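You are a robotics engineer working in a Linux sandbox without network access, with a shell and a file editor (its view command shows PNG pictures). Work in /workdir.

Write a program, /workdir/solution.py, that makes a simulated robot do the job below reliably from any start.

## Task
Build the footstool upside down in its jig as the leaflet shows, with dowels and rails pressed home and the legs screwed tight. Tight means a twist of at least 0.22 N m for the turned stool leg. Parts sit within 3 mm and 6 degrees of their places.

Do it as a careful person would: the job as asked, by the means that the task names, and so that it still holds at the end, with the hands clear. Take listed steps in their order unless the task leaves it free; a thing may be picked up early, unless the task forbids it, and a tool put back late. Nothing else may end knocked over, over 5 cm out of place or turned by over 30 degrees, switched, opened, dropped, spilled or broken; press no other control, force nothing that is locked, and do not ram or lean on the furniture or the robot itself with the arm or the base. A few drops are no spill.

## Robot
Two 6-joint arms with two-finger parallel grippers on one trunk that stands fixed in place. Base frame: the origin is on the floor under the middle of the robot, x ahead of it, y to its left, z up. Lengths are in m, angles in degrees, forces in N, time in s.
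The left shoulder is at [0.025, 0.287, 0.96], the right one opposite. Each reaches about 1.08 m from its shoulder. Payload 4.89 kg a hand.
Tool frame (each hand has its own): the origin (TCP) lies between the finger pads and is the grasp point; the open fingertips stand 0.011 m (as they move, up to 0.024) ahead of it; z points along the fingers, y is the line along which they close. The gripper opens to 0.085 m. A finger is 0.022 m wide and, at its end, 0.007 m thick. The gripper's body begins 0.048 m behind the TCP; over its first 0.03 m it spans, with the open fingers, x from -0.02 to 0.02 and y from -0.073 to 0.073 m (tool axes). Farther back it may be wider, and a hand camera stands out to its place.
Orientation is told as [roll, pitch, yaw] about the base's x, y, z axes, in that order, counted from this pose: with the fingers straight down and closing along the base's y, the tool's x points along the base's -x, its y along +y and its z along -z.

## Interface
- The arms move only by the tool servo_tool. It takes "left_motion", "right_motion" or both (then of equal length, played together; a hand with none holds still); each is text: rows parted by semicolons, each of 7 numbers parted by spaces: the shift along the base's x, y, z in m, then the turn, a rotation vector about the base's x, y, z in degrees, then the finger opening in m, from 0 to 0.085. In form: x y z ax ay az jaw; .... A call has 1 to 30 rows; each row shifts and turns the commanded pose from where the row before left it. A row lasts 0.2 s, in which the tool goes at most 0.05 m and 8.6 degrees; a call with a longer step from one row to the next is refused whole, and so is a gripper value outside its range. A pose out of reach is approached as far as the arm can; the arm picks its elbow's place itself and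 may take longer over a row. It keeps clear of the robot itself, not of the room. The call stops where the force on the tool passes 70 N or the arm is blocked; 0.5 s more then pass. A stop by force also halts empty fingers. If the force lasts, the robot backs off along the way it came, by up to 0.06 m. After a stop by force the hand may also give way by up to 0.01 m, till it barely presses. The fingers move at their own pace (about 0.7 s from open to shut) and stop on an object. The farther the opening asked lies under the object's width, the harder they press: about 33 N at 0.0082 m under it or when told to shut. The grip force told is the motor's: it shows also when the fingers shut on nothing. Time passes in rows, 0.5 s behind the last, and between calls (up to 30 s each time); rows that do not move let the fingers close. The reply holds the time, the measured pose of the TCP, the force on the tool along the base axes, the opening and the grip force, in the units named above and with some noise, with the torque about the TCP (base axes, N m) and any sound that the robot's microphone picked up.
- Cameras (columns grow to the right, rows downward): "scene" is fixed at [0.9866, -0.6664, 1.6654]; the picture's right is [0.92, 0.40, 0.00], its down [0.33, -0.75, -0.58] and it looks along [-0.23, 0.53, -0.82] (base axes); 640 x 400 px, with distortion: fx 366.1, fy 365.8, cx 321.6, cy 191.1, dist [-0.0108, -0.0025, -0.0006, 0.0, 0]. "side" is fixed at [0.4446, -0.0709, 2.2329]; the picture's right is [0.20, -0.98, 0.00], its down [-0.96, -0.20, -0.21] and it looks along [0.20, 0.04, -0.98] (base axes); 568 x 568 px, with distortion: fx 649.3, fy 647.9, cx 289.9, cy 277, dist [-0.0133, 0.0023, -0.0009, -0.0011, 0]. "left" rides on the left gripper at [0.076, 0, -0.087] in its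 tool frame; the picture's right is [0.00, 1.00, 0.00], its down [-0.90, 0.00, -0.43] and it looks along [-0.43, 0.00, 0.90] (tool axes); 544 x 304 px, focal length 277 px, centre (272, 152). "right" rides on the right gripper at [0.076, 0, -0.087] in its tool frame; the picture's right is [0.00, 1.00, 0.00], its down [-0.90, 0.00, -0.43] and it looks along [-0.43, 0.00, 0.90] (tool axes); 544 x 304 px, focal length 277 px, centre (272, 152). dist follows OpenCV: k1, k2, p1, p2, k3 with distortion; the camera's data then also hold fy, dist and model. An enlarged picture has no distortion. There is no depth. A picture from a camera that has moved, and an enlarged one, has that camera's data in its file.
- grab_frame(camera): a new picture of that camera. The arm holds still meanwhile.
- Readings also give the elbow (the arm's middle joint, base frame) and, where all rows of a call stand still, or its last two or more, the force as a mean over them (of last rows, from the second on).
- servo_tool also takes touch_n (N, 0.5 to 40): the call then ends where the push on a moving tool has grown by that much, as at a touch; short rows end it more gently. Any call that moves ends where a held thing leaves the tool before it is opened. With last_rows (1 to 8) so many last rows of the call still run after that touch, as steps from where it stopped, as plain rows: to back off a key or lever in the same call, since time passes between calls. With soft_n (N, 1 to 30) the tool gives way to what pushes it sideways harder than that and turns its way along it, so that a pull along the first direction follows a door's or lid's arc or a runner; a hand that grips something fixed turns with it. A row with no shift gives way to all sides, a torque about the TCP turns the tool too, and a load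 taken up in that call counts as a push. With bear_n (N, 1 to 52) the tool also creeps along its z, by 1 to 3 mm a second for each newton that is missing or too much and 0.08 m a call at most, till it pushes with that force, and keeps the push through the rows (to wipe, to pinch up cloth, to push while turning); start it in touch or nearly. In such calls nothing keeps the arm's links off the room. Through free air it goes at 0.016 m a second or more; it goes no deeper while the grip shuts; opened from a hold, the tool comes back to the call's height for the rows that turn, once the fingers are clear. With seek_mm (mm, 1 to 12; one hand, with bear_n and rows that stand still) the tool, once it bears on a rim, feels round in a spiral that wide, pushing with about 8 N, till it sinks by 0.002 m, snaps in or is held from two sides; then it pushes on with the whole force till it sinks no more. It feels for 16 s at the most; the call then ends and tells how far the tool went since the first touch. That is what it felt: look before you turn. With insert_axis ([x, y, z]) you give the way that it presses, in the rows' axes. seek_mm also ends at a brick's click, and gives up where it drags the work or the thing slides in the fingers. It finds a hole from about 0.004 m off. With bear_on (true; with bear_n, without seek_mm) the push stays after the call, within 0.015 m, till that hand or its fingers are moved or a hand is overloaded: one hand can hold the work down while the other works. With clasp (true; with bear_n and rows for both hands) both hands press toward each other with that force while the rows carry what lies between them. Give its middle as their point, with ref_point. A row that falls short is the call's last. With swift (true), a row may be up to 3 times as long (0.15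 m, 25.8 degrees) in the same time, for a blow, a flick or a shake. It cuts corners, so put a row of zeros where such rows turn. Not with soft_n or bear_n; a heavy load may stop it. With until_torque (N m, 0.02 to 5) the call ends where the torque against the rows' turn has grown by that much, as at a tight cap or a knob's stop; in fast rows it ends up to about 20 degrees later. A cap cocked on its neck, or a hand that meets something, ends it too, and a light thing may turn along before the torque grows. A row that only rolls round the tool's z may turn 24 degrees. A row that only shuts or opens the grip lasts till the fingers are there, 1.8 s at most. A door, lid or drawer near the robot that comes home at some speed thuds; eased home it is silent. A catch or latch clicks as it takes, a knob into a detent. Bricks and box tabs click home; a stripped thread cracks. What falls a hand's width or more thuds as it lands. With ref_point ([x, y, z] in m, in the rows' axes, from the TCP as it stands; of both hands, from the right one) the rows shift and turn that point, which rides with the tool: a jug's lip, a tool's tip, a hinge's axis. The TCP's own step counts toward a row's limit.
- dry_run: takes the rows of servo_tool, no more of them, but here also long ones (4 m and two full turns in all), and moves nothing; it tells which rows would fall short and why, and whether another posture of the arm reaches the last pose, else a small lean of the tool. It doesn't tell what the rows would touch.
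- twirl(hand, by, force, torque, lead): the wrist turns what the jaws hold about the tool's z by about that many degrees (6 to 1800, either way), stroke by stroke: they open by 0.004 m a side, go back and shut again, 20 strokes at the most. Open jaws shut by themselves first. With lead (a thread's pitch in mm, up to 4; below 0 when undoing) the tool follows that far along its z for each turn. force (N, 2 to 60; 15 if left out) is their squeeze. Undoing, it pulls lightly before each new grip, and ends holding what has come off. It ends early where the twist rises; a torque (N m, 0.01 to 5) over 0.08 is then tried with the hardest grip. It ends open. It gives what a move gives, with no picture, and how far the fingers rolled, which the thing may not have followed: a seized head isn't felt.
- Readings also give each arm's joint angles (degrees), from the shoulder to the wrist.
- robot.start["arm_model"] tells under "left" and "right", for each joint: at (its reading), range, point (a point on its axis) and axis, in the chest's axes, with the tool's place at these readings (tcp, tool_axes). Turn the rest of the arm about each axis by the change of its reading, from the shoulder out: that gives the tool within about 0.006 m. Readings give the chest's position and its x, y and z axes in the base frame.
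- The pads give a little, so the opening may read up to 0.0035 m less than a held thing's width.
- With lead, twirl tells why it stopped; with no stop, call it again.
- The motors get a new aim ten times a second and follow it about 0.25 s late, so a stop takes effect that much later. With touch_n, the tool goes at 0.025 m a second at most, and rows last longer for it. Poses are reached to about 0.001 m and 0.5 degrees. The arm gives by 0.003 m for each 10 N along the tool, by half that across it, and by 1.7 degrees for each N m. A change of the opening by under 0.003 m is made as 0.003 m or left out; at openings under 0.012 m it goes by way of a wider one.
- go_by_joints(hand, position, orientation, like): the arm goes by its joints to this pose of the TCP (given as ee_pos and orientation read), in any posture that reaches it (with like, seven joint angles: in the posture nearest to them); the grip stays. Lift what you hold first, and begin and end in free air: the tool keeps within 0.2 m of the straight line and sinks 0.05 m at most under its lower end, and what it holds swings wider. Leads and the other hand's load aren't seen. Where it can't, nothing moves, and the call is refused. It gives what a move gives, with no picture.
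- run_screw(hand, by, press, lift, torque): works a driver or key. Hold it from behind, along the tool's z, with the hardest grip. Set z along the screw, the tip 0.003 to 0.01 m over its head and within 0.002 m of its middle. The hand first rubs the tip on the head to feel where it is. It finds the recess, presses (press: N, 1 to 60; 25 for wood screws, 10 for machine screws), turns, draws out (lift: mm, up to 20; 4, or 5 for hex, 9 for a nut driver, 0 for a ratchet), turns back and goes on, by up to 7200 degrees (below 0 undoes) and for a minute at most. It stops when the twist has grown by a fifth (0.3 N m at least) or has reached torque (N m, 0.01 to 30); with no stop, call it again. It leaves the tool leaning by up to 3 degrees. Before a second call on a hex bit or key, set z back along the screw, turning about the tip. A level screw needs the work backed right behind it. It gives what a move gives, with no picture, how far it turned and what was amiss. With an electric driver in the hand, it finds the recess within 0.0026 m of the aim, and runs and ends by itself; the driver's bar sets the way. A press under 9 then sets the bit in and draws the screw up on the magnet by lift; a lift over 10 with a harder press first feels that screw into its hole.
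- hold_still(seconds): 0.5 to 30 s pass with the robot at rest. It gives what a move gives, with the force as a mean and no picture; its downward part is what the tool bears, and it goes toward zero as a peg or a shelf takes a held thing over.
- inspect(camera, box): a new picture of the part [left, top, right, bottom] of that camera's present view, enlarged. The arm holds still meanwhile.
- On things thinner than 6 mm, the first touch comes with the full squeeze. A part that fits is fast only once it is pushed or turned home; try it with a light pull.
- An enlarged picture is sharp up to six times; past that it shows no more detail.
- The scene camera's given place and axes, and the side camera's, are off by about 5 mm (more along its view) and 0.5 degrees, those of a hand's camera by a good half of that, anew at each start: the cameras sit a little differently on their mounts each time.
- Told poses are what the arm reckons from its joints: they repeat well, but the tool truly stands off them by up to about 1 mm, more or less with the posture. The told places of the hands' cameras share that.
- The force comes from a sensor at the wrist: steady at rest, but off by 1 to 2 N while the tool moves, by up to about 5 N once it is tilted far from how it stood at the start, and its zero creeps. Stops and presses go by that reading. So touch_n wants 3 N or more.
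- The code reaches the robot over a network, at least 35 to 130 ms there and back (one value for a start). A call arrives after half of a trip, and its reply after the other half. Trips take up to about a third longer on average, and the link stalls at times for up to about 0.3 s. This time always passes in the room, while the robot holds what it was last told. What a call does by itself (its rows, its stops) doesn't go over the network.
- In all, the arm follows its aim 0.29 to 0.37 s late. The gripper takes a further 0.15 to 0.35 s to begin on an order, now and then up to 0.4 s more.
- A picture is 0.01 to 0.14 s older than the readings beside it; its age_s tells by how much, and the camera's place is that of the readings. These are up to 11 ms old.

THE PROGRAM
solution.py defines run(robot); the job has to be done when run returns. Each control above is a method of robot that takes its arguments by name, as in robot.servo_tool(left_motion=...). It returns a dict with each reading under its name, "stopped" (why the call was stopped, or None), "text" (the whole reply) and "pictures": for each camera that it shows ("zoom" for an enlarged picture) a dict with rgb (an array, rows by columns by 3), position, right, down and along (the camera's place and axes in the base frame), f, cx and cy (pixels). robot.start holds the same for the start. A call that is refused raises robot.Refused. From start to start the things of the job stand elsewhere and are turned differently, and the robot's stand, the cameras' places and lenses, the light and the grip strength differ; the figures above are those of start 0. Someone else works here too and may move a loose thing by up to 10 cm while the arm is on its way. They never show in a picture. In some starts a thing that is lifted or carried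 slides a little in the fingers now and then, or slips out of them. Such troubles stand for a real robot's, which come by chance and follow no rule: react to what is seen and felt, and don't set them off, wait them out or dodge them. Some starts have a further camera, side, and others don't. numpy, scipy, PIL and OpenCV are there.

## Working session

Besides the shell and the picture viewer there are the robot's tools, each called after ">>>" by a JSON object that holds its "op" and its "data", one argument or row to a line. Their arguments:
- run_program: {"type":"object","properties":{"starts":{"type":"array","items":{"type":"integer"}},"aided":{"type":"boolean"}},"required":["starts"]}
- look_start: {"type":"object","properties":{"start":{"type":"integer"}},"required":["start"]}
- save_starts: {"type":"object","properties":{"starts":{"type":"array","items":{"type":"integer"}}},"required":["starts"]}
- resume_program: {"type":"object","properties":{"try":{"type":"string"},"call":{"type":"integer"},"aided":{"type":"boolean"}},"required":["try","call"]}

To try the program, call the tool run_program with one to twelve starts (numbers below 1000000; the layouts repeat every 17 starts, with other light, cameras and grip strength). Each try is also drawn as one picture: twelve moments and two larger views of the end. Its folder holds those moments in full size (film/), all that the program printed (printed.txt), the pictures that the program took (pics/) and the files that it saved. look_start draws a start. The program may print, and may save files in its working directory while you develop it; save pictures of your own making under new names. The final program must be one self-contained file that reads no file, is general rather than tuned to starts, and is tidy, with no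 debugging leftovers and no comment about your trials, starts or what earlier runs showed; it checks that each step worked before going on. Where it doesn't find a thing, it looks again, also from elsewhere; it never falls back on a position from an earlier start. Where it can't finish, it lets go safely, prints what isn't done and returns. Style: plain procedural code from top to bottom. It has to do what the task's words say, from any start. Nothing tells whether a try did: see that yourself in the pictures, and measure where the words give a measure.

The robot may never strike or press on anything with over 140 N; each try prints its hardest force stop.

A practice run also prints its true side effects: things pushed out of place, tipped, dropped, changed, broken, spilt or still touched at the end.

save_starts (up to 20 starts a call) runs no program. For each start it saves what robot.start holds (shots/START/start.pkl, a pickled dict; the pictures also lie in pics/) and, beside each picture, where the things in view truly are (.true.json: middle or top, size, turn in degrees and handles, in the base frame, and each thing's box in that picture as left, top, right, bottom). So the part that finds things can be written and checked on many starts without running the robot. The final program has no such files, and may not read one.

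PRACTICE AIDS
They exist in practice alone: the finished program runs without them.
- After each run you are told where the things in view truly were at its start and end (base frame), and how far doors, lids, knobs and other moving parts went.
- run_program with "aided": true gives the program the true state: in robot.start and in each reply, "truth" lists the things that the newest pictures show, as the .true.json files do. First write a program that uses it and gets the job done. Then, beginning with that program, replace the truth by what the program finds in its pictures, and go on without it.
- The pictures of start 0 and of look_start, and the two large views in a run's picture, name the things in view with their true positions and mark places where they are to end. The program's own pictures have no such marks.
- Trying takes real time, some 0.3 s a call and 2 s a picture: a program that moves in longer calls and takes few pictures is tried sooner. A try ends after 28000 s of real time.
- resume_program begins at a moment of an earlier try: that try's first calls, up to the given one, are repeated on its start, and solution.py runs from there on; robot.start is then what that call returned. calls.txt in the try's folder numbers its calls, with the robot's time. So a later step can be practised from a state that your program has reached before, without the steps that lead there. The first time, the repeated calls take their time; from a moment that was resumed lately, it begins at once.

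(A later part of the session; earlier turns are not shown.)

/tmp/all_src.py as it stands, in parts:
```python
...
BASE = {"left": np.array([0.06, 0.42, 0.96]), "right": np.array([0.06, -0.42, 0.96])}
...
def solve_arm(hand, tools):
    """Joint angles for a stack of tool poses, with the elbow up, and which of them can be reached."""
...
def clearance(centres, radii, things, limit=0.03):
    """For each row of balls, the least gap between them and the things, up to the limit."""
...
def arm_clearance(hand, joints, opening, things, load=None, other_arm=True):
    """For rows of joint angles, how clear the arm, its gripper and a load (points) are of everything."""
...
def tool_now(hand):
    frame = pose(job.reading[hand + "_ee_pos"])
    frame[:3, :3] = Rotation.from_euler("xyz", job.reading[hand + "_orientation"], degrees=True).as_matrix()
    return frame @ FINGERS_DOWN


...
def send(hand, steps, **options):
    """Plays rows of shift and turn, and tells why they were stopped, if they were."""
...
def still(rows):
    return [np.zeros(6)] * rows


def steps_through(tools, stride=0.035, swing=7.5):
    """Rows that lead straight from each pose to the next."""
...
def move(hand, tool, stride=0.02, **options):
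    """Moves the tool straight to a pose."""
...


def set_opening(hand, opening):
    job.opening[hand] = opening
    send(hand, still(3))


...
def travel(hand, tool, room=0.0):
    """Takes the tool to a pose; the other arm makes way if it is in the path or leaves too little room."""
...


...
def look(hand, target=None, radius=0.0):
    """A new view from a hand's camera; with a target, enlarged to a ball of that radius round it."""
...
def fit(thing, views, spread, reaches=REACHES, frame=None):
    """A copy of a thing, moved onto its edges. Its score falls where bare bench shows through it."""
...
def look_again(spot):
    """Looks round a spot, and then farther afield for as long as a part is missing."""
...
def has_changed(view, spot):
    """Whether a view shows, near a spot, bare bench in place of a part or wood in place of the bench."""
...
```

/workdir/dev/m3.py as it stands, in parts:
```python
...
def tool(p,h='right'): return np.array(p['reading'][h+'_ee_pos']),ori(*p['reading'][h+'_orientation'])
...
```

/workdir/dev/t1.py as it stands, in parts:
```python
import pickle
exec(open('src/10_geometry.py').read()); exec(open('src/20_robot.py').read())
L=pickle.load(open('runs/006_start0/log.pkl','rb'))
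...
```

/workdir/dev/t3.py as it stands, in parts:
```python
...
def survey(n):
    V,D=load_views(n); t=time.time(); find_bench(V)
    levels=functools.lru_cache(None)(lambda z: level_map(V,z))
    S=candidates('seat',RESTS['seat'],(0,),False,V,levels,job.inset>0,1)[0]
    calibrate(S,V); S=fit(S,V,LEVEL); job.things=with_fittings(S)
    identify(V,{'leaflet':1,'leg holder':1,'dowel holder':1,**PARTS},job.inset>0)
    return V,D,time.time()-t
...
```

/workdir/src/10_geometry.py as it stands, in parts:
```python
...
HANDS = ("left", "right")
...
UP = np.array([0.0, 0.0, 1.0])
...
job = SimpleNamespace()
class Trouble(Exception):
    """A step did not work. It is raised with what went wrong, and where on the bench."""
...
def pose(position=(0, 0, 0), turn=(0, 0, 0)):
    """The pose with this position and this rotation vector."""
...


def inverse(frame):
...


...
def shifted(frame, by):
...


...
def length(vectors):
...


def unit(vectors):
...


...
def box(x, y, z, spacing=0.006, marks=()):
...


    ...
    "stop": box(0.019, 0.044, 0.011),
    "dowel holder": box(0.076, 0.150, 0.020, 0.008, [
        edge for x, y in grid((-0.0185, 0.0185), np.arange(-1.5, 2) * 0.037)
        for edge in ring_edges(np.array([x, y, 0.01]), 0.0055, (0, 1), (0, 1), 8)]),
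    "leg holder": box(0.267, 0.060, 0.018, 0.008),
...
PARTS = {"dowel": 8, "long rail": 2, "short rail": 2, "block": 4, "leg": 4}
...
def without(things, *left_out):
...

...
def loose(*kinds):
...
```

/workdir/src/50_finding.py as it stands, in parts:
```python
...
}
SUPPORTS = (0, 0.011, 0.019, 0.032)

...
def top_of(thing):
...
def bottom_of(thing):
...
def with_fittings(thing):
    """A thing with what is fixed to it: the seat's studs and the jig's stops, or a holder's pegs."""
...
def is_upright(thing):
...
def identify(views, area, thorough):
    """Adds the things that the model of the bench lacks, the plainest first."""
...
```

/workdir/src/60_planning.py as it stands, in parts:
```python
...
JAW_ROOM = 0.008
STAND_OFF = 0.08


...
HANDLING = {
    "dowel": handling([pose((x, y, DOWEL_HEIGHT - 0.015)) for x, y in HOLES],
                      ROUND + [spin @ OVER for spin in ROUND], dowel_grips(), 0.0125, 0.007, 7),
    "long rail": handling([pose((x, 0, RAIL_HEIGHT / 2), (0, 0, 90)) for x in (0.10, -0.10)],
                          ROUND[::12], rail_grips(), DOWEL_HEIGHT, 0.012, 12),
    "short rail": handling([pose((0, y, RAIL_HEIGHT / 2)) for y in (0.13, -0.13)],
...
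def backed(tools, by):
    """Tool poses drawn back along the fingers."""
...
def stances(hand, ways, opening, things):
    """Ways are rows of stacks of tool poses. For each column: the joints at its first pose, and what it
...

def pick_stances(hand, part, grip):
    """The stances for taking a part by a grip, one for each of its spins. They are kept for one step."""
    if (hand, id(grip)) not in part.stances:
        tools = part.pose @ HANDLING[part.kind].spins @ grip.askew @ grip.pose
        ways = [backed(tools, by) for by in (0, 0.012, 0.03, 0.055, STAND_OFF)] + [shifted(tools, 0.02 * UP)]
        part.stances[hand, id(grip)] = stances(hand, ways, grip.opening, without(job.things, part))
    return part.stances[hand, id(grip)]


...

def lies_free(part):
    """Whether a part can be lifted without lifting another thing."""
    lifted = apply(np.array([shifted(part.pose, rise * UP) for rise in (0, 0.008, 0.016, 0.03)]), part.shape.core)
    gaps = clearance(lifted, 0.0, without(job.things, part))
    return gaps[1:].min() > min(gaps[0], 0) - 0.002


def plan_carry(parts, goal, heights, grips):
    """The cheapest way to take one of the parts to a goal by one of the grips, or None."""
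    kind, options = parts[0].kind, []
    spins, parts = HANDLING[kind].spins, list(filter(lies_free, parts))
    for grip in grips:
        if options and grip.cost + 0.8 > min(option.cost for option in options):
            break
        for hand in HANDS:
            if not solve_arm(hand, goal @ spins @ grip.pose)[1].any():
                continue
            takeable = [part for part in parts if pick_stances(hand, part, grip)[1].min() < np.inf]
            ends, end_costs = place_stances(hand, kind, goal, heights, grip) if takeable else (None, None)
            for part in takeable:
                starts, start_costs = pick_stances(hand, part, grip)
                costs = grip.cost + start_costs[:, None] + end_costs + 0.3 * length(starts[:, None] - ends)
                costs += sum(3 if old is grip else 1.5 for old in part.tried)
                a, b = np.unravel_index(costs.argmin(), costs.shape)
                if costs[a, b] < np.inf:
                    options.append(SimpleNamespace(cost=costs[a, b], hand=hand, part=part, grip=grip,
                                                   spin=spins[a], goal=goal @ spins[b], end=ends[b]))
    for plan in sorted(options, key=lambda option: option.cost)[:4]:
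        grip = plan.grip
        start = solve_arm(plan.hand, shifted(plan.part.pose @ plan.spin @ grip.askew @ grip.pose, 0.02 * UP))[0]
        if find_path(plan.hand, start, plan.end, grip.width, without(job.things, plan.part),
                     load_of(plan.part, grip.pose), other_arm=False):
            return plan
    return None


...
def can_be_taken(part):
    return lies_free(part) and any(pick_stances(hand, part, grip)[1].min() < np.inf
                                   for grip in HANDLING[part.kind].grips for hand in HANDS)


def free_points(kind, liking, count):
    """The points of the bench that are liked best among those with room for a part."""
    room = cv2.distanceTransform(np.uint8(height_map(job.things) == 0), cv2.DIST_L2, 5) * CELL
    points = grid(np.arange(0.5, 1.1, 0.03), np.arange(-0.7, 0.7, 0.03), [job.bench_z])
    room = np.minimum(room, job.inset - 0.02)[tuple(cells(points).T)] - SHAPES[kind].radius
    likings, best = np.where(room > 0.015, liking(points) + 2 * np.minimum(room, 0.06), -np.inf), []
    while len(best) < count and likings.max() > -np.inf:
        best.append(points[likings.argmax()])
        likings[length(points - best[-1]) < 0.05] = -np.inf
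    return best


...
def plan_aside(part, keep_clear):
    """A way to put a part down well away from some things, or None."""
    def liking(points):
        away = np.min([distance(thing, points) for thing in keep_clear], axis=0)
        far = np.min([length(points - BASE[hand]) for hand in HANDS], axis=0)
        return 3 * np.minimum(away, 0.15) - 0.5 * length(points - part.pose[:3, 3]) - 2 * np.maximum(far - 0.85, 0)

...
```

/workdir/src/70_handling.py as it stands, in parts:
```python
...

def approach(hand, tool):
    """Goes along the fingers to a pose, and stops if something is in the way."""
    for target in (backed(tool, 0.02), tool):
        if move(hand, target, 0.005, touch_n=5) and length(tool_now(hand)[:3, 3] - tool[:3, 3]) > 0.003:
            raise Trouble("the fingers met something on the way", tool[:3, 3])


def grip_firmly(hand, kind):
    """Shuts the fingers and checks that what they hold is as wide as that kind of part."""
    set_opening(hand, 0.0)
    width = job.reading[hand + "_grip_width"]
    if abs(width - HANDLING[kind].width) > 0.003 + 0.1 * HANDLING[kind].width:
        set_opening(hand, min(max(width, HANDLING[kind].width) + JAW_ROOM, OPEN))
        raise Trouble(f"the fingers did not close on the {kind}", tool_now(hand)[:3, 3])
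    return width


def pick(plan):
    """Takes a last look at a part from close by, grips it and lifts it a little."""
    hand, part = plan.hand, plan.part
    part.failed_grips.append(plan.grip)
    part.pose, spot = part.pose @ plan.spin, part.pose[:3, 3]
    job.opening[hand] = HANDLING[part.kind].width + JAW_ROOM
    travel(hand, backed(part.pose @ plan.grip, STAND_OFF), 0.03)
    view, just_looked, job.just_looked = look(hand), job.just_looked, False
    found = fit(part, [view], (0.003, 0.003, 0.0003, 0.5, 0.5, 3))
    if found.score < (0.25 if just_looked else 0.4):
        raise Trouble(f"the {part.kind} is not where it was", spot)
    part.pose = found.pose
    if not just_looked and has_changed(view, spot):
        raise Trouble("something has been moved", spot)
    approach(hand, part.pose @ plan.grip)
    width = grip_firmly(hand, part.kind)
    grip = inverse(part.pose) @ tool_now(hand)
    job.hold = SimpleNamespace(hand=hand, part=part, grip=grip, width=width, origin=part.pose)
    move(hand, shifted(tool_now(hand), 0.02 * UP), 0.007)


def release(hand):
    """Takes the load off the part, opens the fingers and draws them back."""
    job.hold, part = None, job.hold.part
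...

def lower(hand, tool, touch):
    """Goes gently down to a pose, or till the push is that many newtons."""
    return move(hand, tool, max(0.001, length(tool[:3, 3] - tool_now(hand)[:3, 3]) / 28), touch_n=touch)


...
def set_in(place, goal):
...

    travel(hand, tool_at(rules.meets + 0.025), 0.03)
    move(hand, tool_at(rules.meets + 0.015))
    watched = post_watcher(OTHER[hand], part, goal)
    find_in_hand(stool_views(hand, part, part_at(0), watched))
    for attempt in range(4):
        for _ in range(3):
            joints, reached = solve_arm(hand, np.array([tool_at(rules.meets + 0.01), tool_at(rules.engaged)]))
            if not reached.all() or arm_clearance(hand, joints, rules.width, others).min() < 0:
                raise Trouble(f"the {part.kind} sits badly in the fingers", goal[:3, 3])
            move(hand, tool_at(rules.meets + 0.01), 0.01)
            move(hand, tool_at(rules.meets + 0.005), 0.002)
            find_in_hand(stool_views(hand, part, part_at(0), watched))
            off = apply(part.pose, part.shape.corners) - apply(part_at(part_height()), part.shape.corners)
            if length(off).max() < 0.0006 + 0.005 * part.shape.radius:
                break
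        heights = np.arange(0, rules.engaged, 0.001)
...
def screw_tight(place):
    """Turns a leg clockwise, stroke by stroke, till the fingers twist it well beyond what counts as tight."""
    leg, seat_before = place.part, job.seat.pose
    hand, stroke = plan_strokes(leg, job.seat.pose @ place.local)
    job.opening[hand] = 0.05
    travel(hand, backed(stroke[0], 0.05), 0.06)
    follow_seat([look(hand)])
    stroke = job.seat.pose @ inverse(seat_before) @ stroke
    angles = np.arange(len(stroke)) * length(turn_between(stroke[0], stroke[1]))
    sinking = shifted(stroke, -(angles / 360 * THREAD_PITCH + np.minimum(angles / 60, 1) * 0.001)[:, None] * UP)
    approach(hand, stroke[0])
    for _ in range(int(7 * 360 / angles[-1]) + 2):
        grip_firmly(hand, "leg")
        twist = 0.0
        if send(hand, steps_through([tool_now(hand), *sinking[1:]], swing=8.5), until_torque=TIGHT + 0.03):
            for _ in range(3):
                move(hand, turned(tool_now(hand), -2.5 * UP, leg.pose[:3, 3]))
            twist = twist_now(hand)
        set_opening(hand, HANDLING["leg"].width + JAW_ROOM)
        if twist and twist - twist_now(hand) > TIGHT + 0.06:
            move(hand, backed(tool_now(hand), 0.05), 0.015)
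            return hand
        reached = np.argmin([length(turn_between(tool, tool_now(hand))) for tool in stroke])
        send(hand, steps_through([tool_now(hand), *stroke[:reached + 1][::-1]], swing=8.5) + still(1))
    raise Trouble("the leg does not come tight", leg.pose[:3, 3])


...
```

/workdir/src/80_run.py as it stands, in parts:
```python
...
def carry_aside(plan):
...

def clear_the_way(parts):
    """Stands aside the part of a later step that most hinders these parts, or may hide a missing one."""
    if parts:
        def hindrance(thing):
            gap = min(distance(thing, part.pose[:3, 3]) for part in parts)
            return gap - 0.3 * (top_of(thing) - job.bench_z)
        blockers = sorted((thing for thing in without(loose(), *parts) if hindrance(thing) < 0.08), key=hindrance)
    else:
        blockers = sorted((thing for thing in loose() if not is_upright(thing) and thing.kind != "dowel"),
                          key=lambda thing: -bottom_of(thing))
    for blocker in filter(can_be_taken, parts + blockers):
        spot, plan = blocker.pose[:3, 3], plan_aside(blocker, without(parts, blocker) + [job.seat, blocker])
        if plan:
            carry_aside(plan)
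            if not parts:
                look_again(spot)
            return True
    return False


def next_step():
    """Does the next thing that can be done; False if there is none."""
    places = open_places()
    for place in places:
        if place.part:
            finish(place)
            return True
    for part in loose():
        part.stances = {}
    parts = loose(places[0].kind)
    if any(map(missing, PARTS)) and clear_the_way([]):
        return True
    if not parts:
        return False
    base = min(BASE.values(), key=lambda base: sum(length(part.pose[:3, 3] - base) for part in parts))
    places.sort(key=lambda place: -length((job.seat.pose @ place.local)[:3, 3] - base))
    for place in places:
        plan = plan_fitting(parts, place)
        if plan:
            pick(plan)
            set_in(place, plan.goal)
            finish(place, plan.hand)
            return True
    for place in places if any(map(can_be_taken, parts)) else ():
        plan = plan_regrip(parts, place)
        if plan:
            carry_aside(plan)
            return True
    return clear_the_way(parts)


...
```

```bash
cd /workdir; python - <<'E'
s=open('src/10_geometry.py').read()
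s=s.replace('box(0.076, 0.150, 0.020, 0.008, [','box(0.076, 0.150, 0.0236, 0.008, [').replace("np.array([x, y, 0.01]), 0.0055","np.array([x, y, 0.0118]), 0.0055")
open('src/10_geometry.py','w').write(s)
s=open('src/50_finding.py').read()
s=s.replace("SUPPORTS = (0, 0.011, 0.019, 0.032)","SUPPORTS = (0, 0.011, 0.018, 0.024, 0.032)")
open('src/50_finding.py','w').write(s)

s=open('src/60_planning.py').read()
s=s.replace('''STAND_OFF = 0.08
''','')
s=s.replace('''def pick_stances(''','''def way_in(hand, tools):
    """The poses by which a hand comes to a grip, backward from there; in the last one it stands off to look."""
    inward = unit((BASE[hand] - tools[..., :3, 3]) * (1, 1, 0))
    return [shifted(backed(tools, back), aside * inward)
            for back, aside in ((0, 0), (0.012, 0), (0.03, 0), (0.055, 0.01), (0.08, 0.02))]


def pick_stances(''')
s=s.replace('''        ways = [backed(tools, by) for by in (0, 0.012, 0.03, 0.055, STAND_OFF)] + [shifted(tools, 0.02 * UP)]
''','''        ways = way_in(hand, tools) + [shifted(tools, 0.02 * UP)]
''')
s=s.replace('''def free_points(''','''def blockers(part):
    """The loose parts that lie on a part, or in the way of the best grip that it would have without them."""
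    others, options = without(loose(), part), []
    on_top = [other for other in others if not lies_free(part, [other])]
    for grip in HANDLING[part.kind].grips:
        for hand in HANDS:
            ways = np.array(way_in(hand, part.pose @ HANDLING[part.kind].spins @ grip.askew @ grip.pose))
            costs = grip.cost + stances(hand, ways, grip.opening, without(job.things, *loose()))[1]
            options.append((costs.min(), hand, grip.opening, solve_arm(hand, ways[:, costs.argmin()])[0]))
    cost, hand, opening, joints = min(options, key=lambda option: option[0])
    gaps = [arm_clearance(hand, joints, opening, things, other_arm=False).min()
            for things in [[]] + [[other] for other in others]]
    return on_top + [other for other, gap in zip(others, gaps[1:]) if gap < min(gaps[0], 0.003) and cost < np.inf]


def free_points(''')
s=s.replace('''def lies_free(part):
    """Whether a part can be lifted without lifting another thing."""''','''def lies_free(part, others):
    """Whether a part can be lifted without lifting one of the other things."""''')
s=s.replace("gaps = clearance(lifted, 0.0, without(job.things, part))","gaps = clearance(lifted, 0.0, others)")
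s=s.replace("list(filter(lies_free, parts))","[part for part in parts if lies_free(part, without(job.things, part))]")
s=s.replace('''    return lies_free(part) and any(pick_stances(hand, part, grip)[1].min() < np.inf
                                   for grip in HANDLING[part.kind].grips for hand in HANDS)''','''    return lies_free(part, without(job.things, part)) and any(
        pick_stances(hand, part, grip)[1].min() < np.inf for grip in HANDLING[part.kind].grips for hand in HANDS)''')
s=s.replace("- 2 * np.maximum(far - 0.85, 0)","- 4 * np.maximum(far - 0.8, 0)")
open('src/60_planning.py','w').write(s)

s=open('src/80_run.py').read()
a=s.index('def clear_the_way('); b=s.index('def next_step(')
s=s[:a]+'''def stand_aside(things, keep_clear):
    """Puts the first of the things that can be moved in a free spot, and tells whether there was one."""
    for thing in filter(can_be_taken, things):
        plan = plan_aside(thing, [job.seat, thing, *keep_clear])
        if plan:
            carry_aside(plan)
            return True
    return False


'''+s[b:]
s=s.replace('''    if any(map(missing, PARTS)) and clear_the_way([]):
        return True
''','''    covers = [leg for leg in loose("leg") if not is_upright(leg) and bottom_of(leg) > job.bench_z + 0.005]
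    for cover in sorted(covers, key=lambda leg: -top_of(leg)) if any(map(missing, PARTS)) else ():
        spot = cover.pose[:3, 3]
        if stand_aside([cover], loose()):
            look_again(spot)
            return True
''')
s=s.replace('''    return clear_the_way(parts)
''','''    return stand_aside(parts, []) or any(stand_aside(blockers(part), parts) for part in parts)
''')
open('src/80_run.py','w').write(s)

s=open('src/70_handling.py').read()
a=s.index('def approach('); b=s.index('def lower(')
s=s[:a]+'''def approach(hand, tool):
    """Goes in along the fingers to a pose, and stops if something is in the way."""
    for targets in (way_in(hand, tool)[2:0:-1], [tool]):
        stopped = send(hand, steps_through([tool_now(hand), *targets], 0.005) + still(1), touch_n=5)
        if stopped and length(tool_now(hand)[:3, 3] - tool[:3, 3]) > 0.003:
            raise Trouble("the fingers met something on the way", tool[:3, 3])


def grip_firmly(hand, kind, width):
    """Shuts the fingers and checks that what they hold is about as wide as it should be."""
    opening = job.opening[hand]
    set_opening(hand, 0.0)
    if abs(job.reading[hand + "_grip_width"] - width) > 0.003 + 0.1 * width:
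        set_opening(hand, opening)
        raise Trouble(f"the fingers did not close on the {kind}", tool_now(hand)[:3, 3])


def pick(plan):
    """Takes a last look at a part from close by, grips it and lifts it a little."""
    hand, part, grip = plan.hand, plan.part, plan.grip
    part.tried.append(grip)
    part.pose, spot = part.pose @ plan.spin, part.pose[:3, 3]
    job.opening[hand] = grip.opening
    travel(hand, way_in(hand, part.pose @ grip.askew @ grip.pose)[-1], 0.03)
    view, just_looked, job.just_looked = look(hand), job.just_looked, False
    found = fit(part, [view], (0.003, 0.003, 0.0003, 0.5, 0.5, 3))
    if found.score < (0.25 if just_looked else 0.4):
        raise Trouble(f"the {part.kind} is not where it was", spot)
    part.pose = found.pose
    if not just_looked and has_changed(view, spot):
        raise Trouble("something has been moved", spot)
    approach(hand, part.pose @ grip.askew @ grip.pose)
    grip_firmly(hand, part.kind, grip.width)
    job.hold = SimpleNamespace(hand=hand, part=part, grip=inverse(part.pose @ grip.askew) @ tool_now(hand),
                               width=job.reading[hand + "_grip_width"], origin=part.pose @ grip.askew)
    move(hand, shifted(tool_now(hand), 0.02 * UP), 0.007)


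def release(hand):
    """Opens the fingers and draws them back."""
    job.hold, width = None, job.hold.width
    set_opening(hand, width + JAW_ROOM + 0.001)
    move(hand, backed(tool_now(hand), 0.05), 0.015)


'''+s[b:]
s=s.replace("rules.width","job.hold.width")
s=s.replace('grip_firmly(hand, "leg")','grip_firmly(hand, "leg", 0.03)').replace('set_opening(hand, HANDLING["leg"].width + JAW_ROOM)','set_opening(hand, 0.04)')
open('src/70_handling.py','w').write(s)

s=open('dev/t3.py').read()
s=s.replace("job.things=with_fittings(S)\n    identify(V,{'leaflet':1,'leg holder':1,'dowel holder':1,**PARTS},job.inset>0)","job.things=with_fittings(S); job.seat=S; job.bench_z=S.pose[2,3]-0.018\n    identify(V,job.inset>0,True)")
open('dev/t3.py','w').write(s)
E
export OMP_NUM_THREADS=1 OPENBLAS_NUM_THREADS=1; timeout 280 python dev/t3.py "range(17)" | cut -c1-330 | grep -v "^==" | sed -e 's/seat: //; s/leaflet: //' ; timeout 290 python dev/t6.py "range(17)"
```

```text
   0.76 | 0.83<61 | leg holder: 0.61 | dowel holder: 0.80 | long rail: 0.89/1.5 0.87/1.5 | short rail: 0.89/1.2 0.87/1.1 | leg: 0.81 0.79 0.73 0.73 | block: 0.79/1.6 0.78/1.9 0.76/0.9 0.76/2.0 | dowel: 0.76/1.8 0.75/1.0 0.75/1.1 0.73/1.1 0.72/0.9 0.69/0.6 0.67/1.8<4 0.65/0.8
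   0.70 | 0.89<60 | leg holder: 0.66 | dowel holder: 0.81 | long rail: 0.88/0.5 0.82/1.0 | short rail: 0.84/0.5 0.81/0.4 | leg: 0.78 0.78 0.78 0.69 | block: 0.75/1.1 0.74/1.0 0.74/0.9 0.68/0.9 | dowel: 0.70/0.9 0.69/0.7 0.69/1.4 0.69/1.2 0.68/0.7 0.67/1.0 0.65/1.4 0.64/1.3
   0.70 | 0.85<61 | leg holder: 0.65 | dowel holder: 0.83 | long rail: 0.86/1.1 0.81/0.4 | short rail: 0.85/1.0 0.80/1.1 | leg: 0.81 0.76 0.74 0.72 | block: 0.77/0.5 0.77/1.2 0.77/0.9 0.75/0.6 | dowel: 0.73/0.5 0.73/0.7 0.71/0.8 0.70/0.7 0.70/0.3 0.70/0.9 0.70/0.3 0.70/1.0
   0.78 | 0.85<60 | leg holder: 0.68 | dowel holder: 0.79 | long rail: 0.93/1.1 0.90/1.3 | short rail: 0.91/1.0 0.85/0.9 | leg: 0.76 0.73 0.87<92 0.83<92 | block: 0.78/0.4 0.76/1.0 0.75/1.4 0.74/0.7 | dowel: 0.72/1.0 0.72/1.4 0.71/1.0 0.70/0.7 0.70/1.3 0.69/1.4 0.69/0.9 0.64/1.1
   0.78 | 0.89<62 | leg holder: 0.66 | dowel holder: 0.82 | long rail: 0.92/0.5 0.85/0.7 | short rail: 0.93/1.1 0.89/0.7 | leg: 0.79 0.77 0.90<92 0.87<91 | block: 0.79/1.4 0.77/0.6 0.76/0.7 0.74/0.9 | dowel: 0.74/0.8 0.74/0.6 0.70/0.6 0.70/0.8 0.68/1.0 0.66/0.7 0.65/0.5 0.54/1.1
   0.73 | 0.87<61 | leg holder: 0.57 | dowel holder: 0.61 | long rail: 0.93/1.2 0.91/1.1 | short rail: 0.88/0.7 0.85/0.5 | leg: 0.79 0.79 0.85<92 0.85<93 | block: 0.76/0.9 0.73/0.9 0.69/1.1 MISSING | dowel: 0.75/0.6 0.74/1.0 0.72/1.2 0.71/0.7 0.69/0.6 0.67/0.8 0.65/0.7 0.65/0.5
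   0.74 | 0.81<60 | leg holder: 0.63 | dowel holder: 0.76 | long rail: 0.87/0.8 0.81/1.3 | short rail: 0.88/1.3 0.87/1.5 | leg: 0.77 0.76 0.65 0.67 | block: 0.76/1.2 0.71/1.4 0.70/2.3 0.67/1.2 | dowel: 0.71/1.1 0.69/0.7 0.69/0.9 0.69/0.8 0.68/2.0 0.65/1.3 0.65/1.1 0.64/0.8
   0.76 | 0.82<62 | leg holder: 0.66 | dowel holder: 0.74 | long rail: 0.90/0.4 0.89/0.7 | short rail: 0.88/0.6 0.87/0.9 | leg: 0.78 0.78 0.63 0.61 | block: 0.78/0.5 0.72/1.6 0.68/2.1 0.67/2.9 | dowel: 0.74/1.9 0.71/1.4 0.70/0.7 0.69/1.2<3 0.67/0.7 0.64/0.3 0.64/0.9 0.64/1.5
   0.80 | 0.87<60 | leg holder: 0.60 | dowel holder: 0.83 | long rail: 0.93/0.6 0.92/1.0 | short rail: 0.91/0.5 0.85/1.0 | leg: 0.78 0.76 0.76 0.73 | block: 0.81/1.0 0.80/1.3 0.80/1.2 0.76/1.4 | dowel: 0.76/0.7 0.76/0.9 0.73/0.5 0.72/0.8 0.70/0.7 0.68/0.7 0.62/1.3 0.62/0.5
   0.70 | 0.87<61 | leg holder: 0.71 | dowel holder: 0.80 | long rail: 0.91/0.7 0.91/1.0 | short rail: 0.87/1.0 0.83/0.6 | leg: 0.80 0.78 0.78 0.69 | block: 0.74/1.7 0.72/2.0 0.72/0.7 0.68/1.0 | dowel: 0.72/1.5 0.72/1.4 0.69/1.5 0.68/1.4 0.68/1.3 0.66/1.7 0.65/1.3 0.64/2.2
   0.67 | 0.86<60 | leg holder: 0.67 | dowel holder: 0.74 | long rail: 0.89/0.9 0.87/0.6 | short rail: 0.86/0.6 0.84/0.5 | leg: 0.76 0.75 0.72 0.68 | block: 0.68/0.6 0.65/1.4 0.65/0.3 0.63/0.9 | dowel: 0.71/1.3<3 0.67/0.8 0.65/1.1 0.65/1.1 0.64/1.3 0.61/0.9 0.60/0.8 0.59/1.4
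   0.80 | 0.86<61 | leg holder: 0.71 | dowel holder: 0.87 | long rail: 0.94/0.7 0.89/1.0 | short rail: 0.91/0.7 0.89/0.3 | leg: 0.84 0.82 0.82 0.79 | block: 0.82/1.0 0.82/1.4 0.81/0.7 0.81/1.0 | dowel: 0.77/0.5 0.76/0.7 0.74/0.9 0.73/0.3 0.70/0.4 0.69/0.2 0.68/0.4 0.78/1.0<89
   0.81 | 0.87<60 | leg holder: 0.58 | dowel holder: 0.81 | long rail: 0.90/0.6 0.88/0.6 | short rail: 0.93/0.4 0.91/1.0 | leg: 0.79 0.77 0.70 0.61 | block: 0.81/1.1 0.81/1.0 0.77/0.9 0.70/1.2 | dowel: 0.77/0.5 0.76/0.6 0.75/0.6 0.74/0.5 0.72/0.3 0.71/0.3 0.71/0.1 0.61/0.7
   0.76 | 0.84<61 | leg holder: 0.66 | dowel holder: 0.78 | long rail: 0.93/0.9 0.91/0.8 | short rail: 0.86/0.9 0.82/1.0 | leg: 0.78 0.75 0.73 0.71 | block: 0.71/0.7 0.71/0.5 0.71/1.2 0.68/1.9 | dowel: 0.71/0.4 0.69/0.6 0.67/0.8 0.66/0.6 0.64/0.7 0.64/2.0 0.64/0.6 0.62/0.7
   0.72 | 0.83<60 | leg holder: 0.65 | dowel holder: 0.72 | long rail: 0.92/0.7 0.89/0.4 | short rail: 0.88/0.3 0.87/0.4 | leg: 0.77 0.67 0.65 0.88<91 | block: 0.69/0.6 0.66/1.0 0.66/1.2 0.62/0.7 | dowel: 0.66/2.3 0.65/2.3 0.65/1.7 0.65/1.7 0.63/1.6 0.63/1.9<5 0.63/1.1<3 0.57/2.0
   0.77 | 0.84<61 | leg holder: 0.70 | dowel holder: 0.73 | long rail: 0.93/0.2 0.88/0.3 | short rail: 0.89/0.6 0.88/1.1 | leg: 0.79 0.77 0.74 0.70 | block: 0.77/0.8 0.76/1.1 0.75/0.4 0.72/0.5 | dowel: 0.74/1.1 0.74/1.4 0.73/0.9 0.71/1.0 0.69/1.2 0.69/1.4 0.61/0.9 0.78/0.8<31
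   0.67 | 0.82<61 | leg holder: 0.64 | dowel holder: 0.75 | long rail: 0.90/0.7 0.86/0.7 | short rail: 0.90/1.2 0.86/1.4 | leg: 0.79 0.71 0.70 0.64 | block: 0.69/1.1 0.68/0.3 0.67/1.0 0.66/1.4 | dowel: 0.68/2.9 0.68/1.8 0.67/1.8<4 0.66/1.7 0.65/2.1 0.59/2.1 0.57/2.3 0.79/3.1<91
== 0 13s 
== 1 12s bR15~12:6.7/r15
== 2 17s sL15~20:8.4/l0 bL15~12:8.5/l0 bR15:4.2/r15
== 3 13s dR0:4.1/l0 bR15:4.0/l0 STUCK block
== 4 17s dR0:6.4/r0 dR60:6.5/l0 lL45:5.3/l30 (bR0:1.9 to 0.84,0.00)
== 5 15s (lR60:3.7 to 1.07,-0.46) lR75:5.4/l0,224
== 6 16s 
== 7 15s dR30:4.6/l0 dR0:6.0/l0 STUCK block
== 8 13s dR0:4.6/r0 sL0~20:7.5/l0 (bR30!:6.3 to 0.79,0.10)
== 9 18s dR15:7.9/r0
== 10 17s lL30:4.0/r15
== 11 14s dR60:11.3/l0 (lR30:1.7 to 1.04,-0.52) bL0~12:4.9/l0
== 12 12s lL30:4.1/r15 bR30:6.0/l0 bR0~12:5.5/r15
== 13 11s bL0~12:4.8/l0
== 14 15s dR15:7.1/r0 STUCK dowel
== 15 21s dR0:4.2/l0 dR15:5.7/r0 (lR30:2.0 to 0.71,-0.22) (lR60:3.9 to 0.80,0.35) (bR30~8!:9.1 to 0.79,0.05)
== 16 20s dL30:4.3/l0 dR15:4.5/r0 (dL60!:11.4 to 0.80,0.50 lying) dL60:11.0/r0 lL45:5.3/r30
```

```bash
cd /workdir; ls; ls src dev runs; wc -l src/*.py
```

```text
data
dev
pics
runs
shots
solution.py
src
start0
v
dev:
base.py
cal3.pkl
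collect.py
dims.py
lib.py
m1.py
m2.py
m3.py
maps.py
sheet.py
t1.py
t2.py
t3.py
t4.py
t5.py
t6.py
t7.py
t8.py

runs:
002_start0
003_start0
004_start0
005_start0
006_start0
007_start0
008_start17
009_start17
010_start17
011_start5
012_start5
013_start0
013_start1
013_start2
013_start3
013_start4
013_start6
013_start7
013_start8
014_start10
014_start11
014_start12
014_start13
014_start14
014_start15
014_start16
014_start9

src:
10_geometry.py
20_robot.py
30_views.py
40_fitting.py
50_finding.py
55_stock.py
60_planning.py
70_handling.py
80_run.py
  236 src/10_geometry.py
  310 src/20_robot.py
   94 src/30_views.py
  148 src/40_fitting.py
  199 src/50_finding.py
  131 src/55_stock.py
  296 src/60_planning.py
  246 src/70_handling.py
  102 src/80_run.py
 1762 total
```

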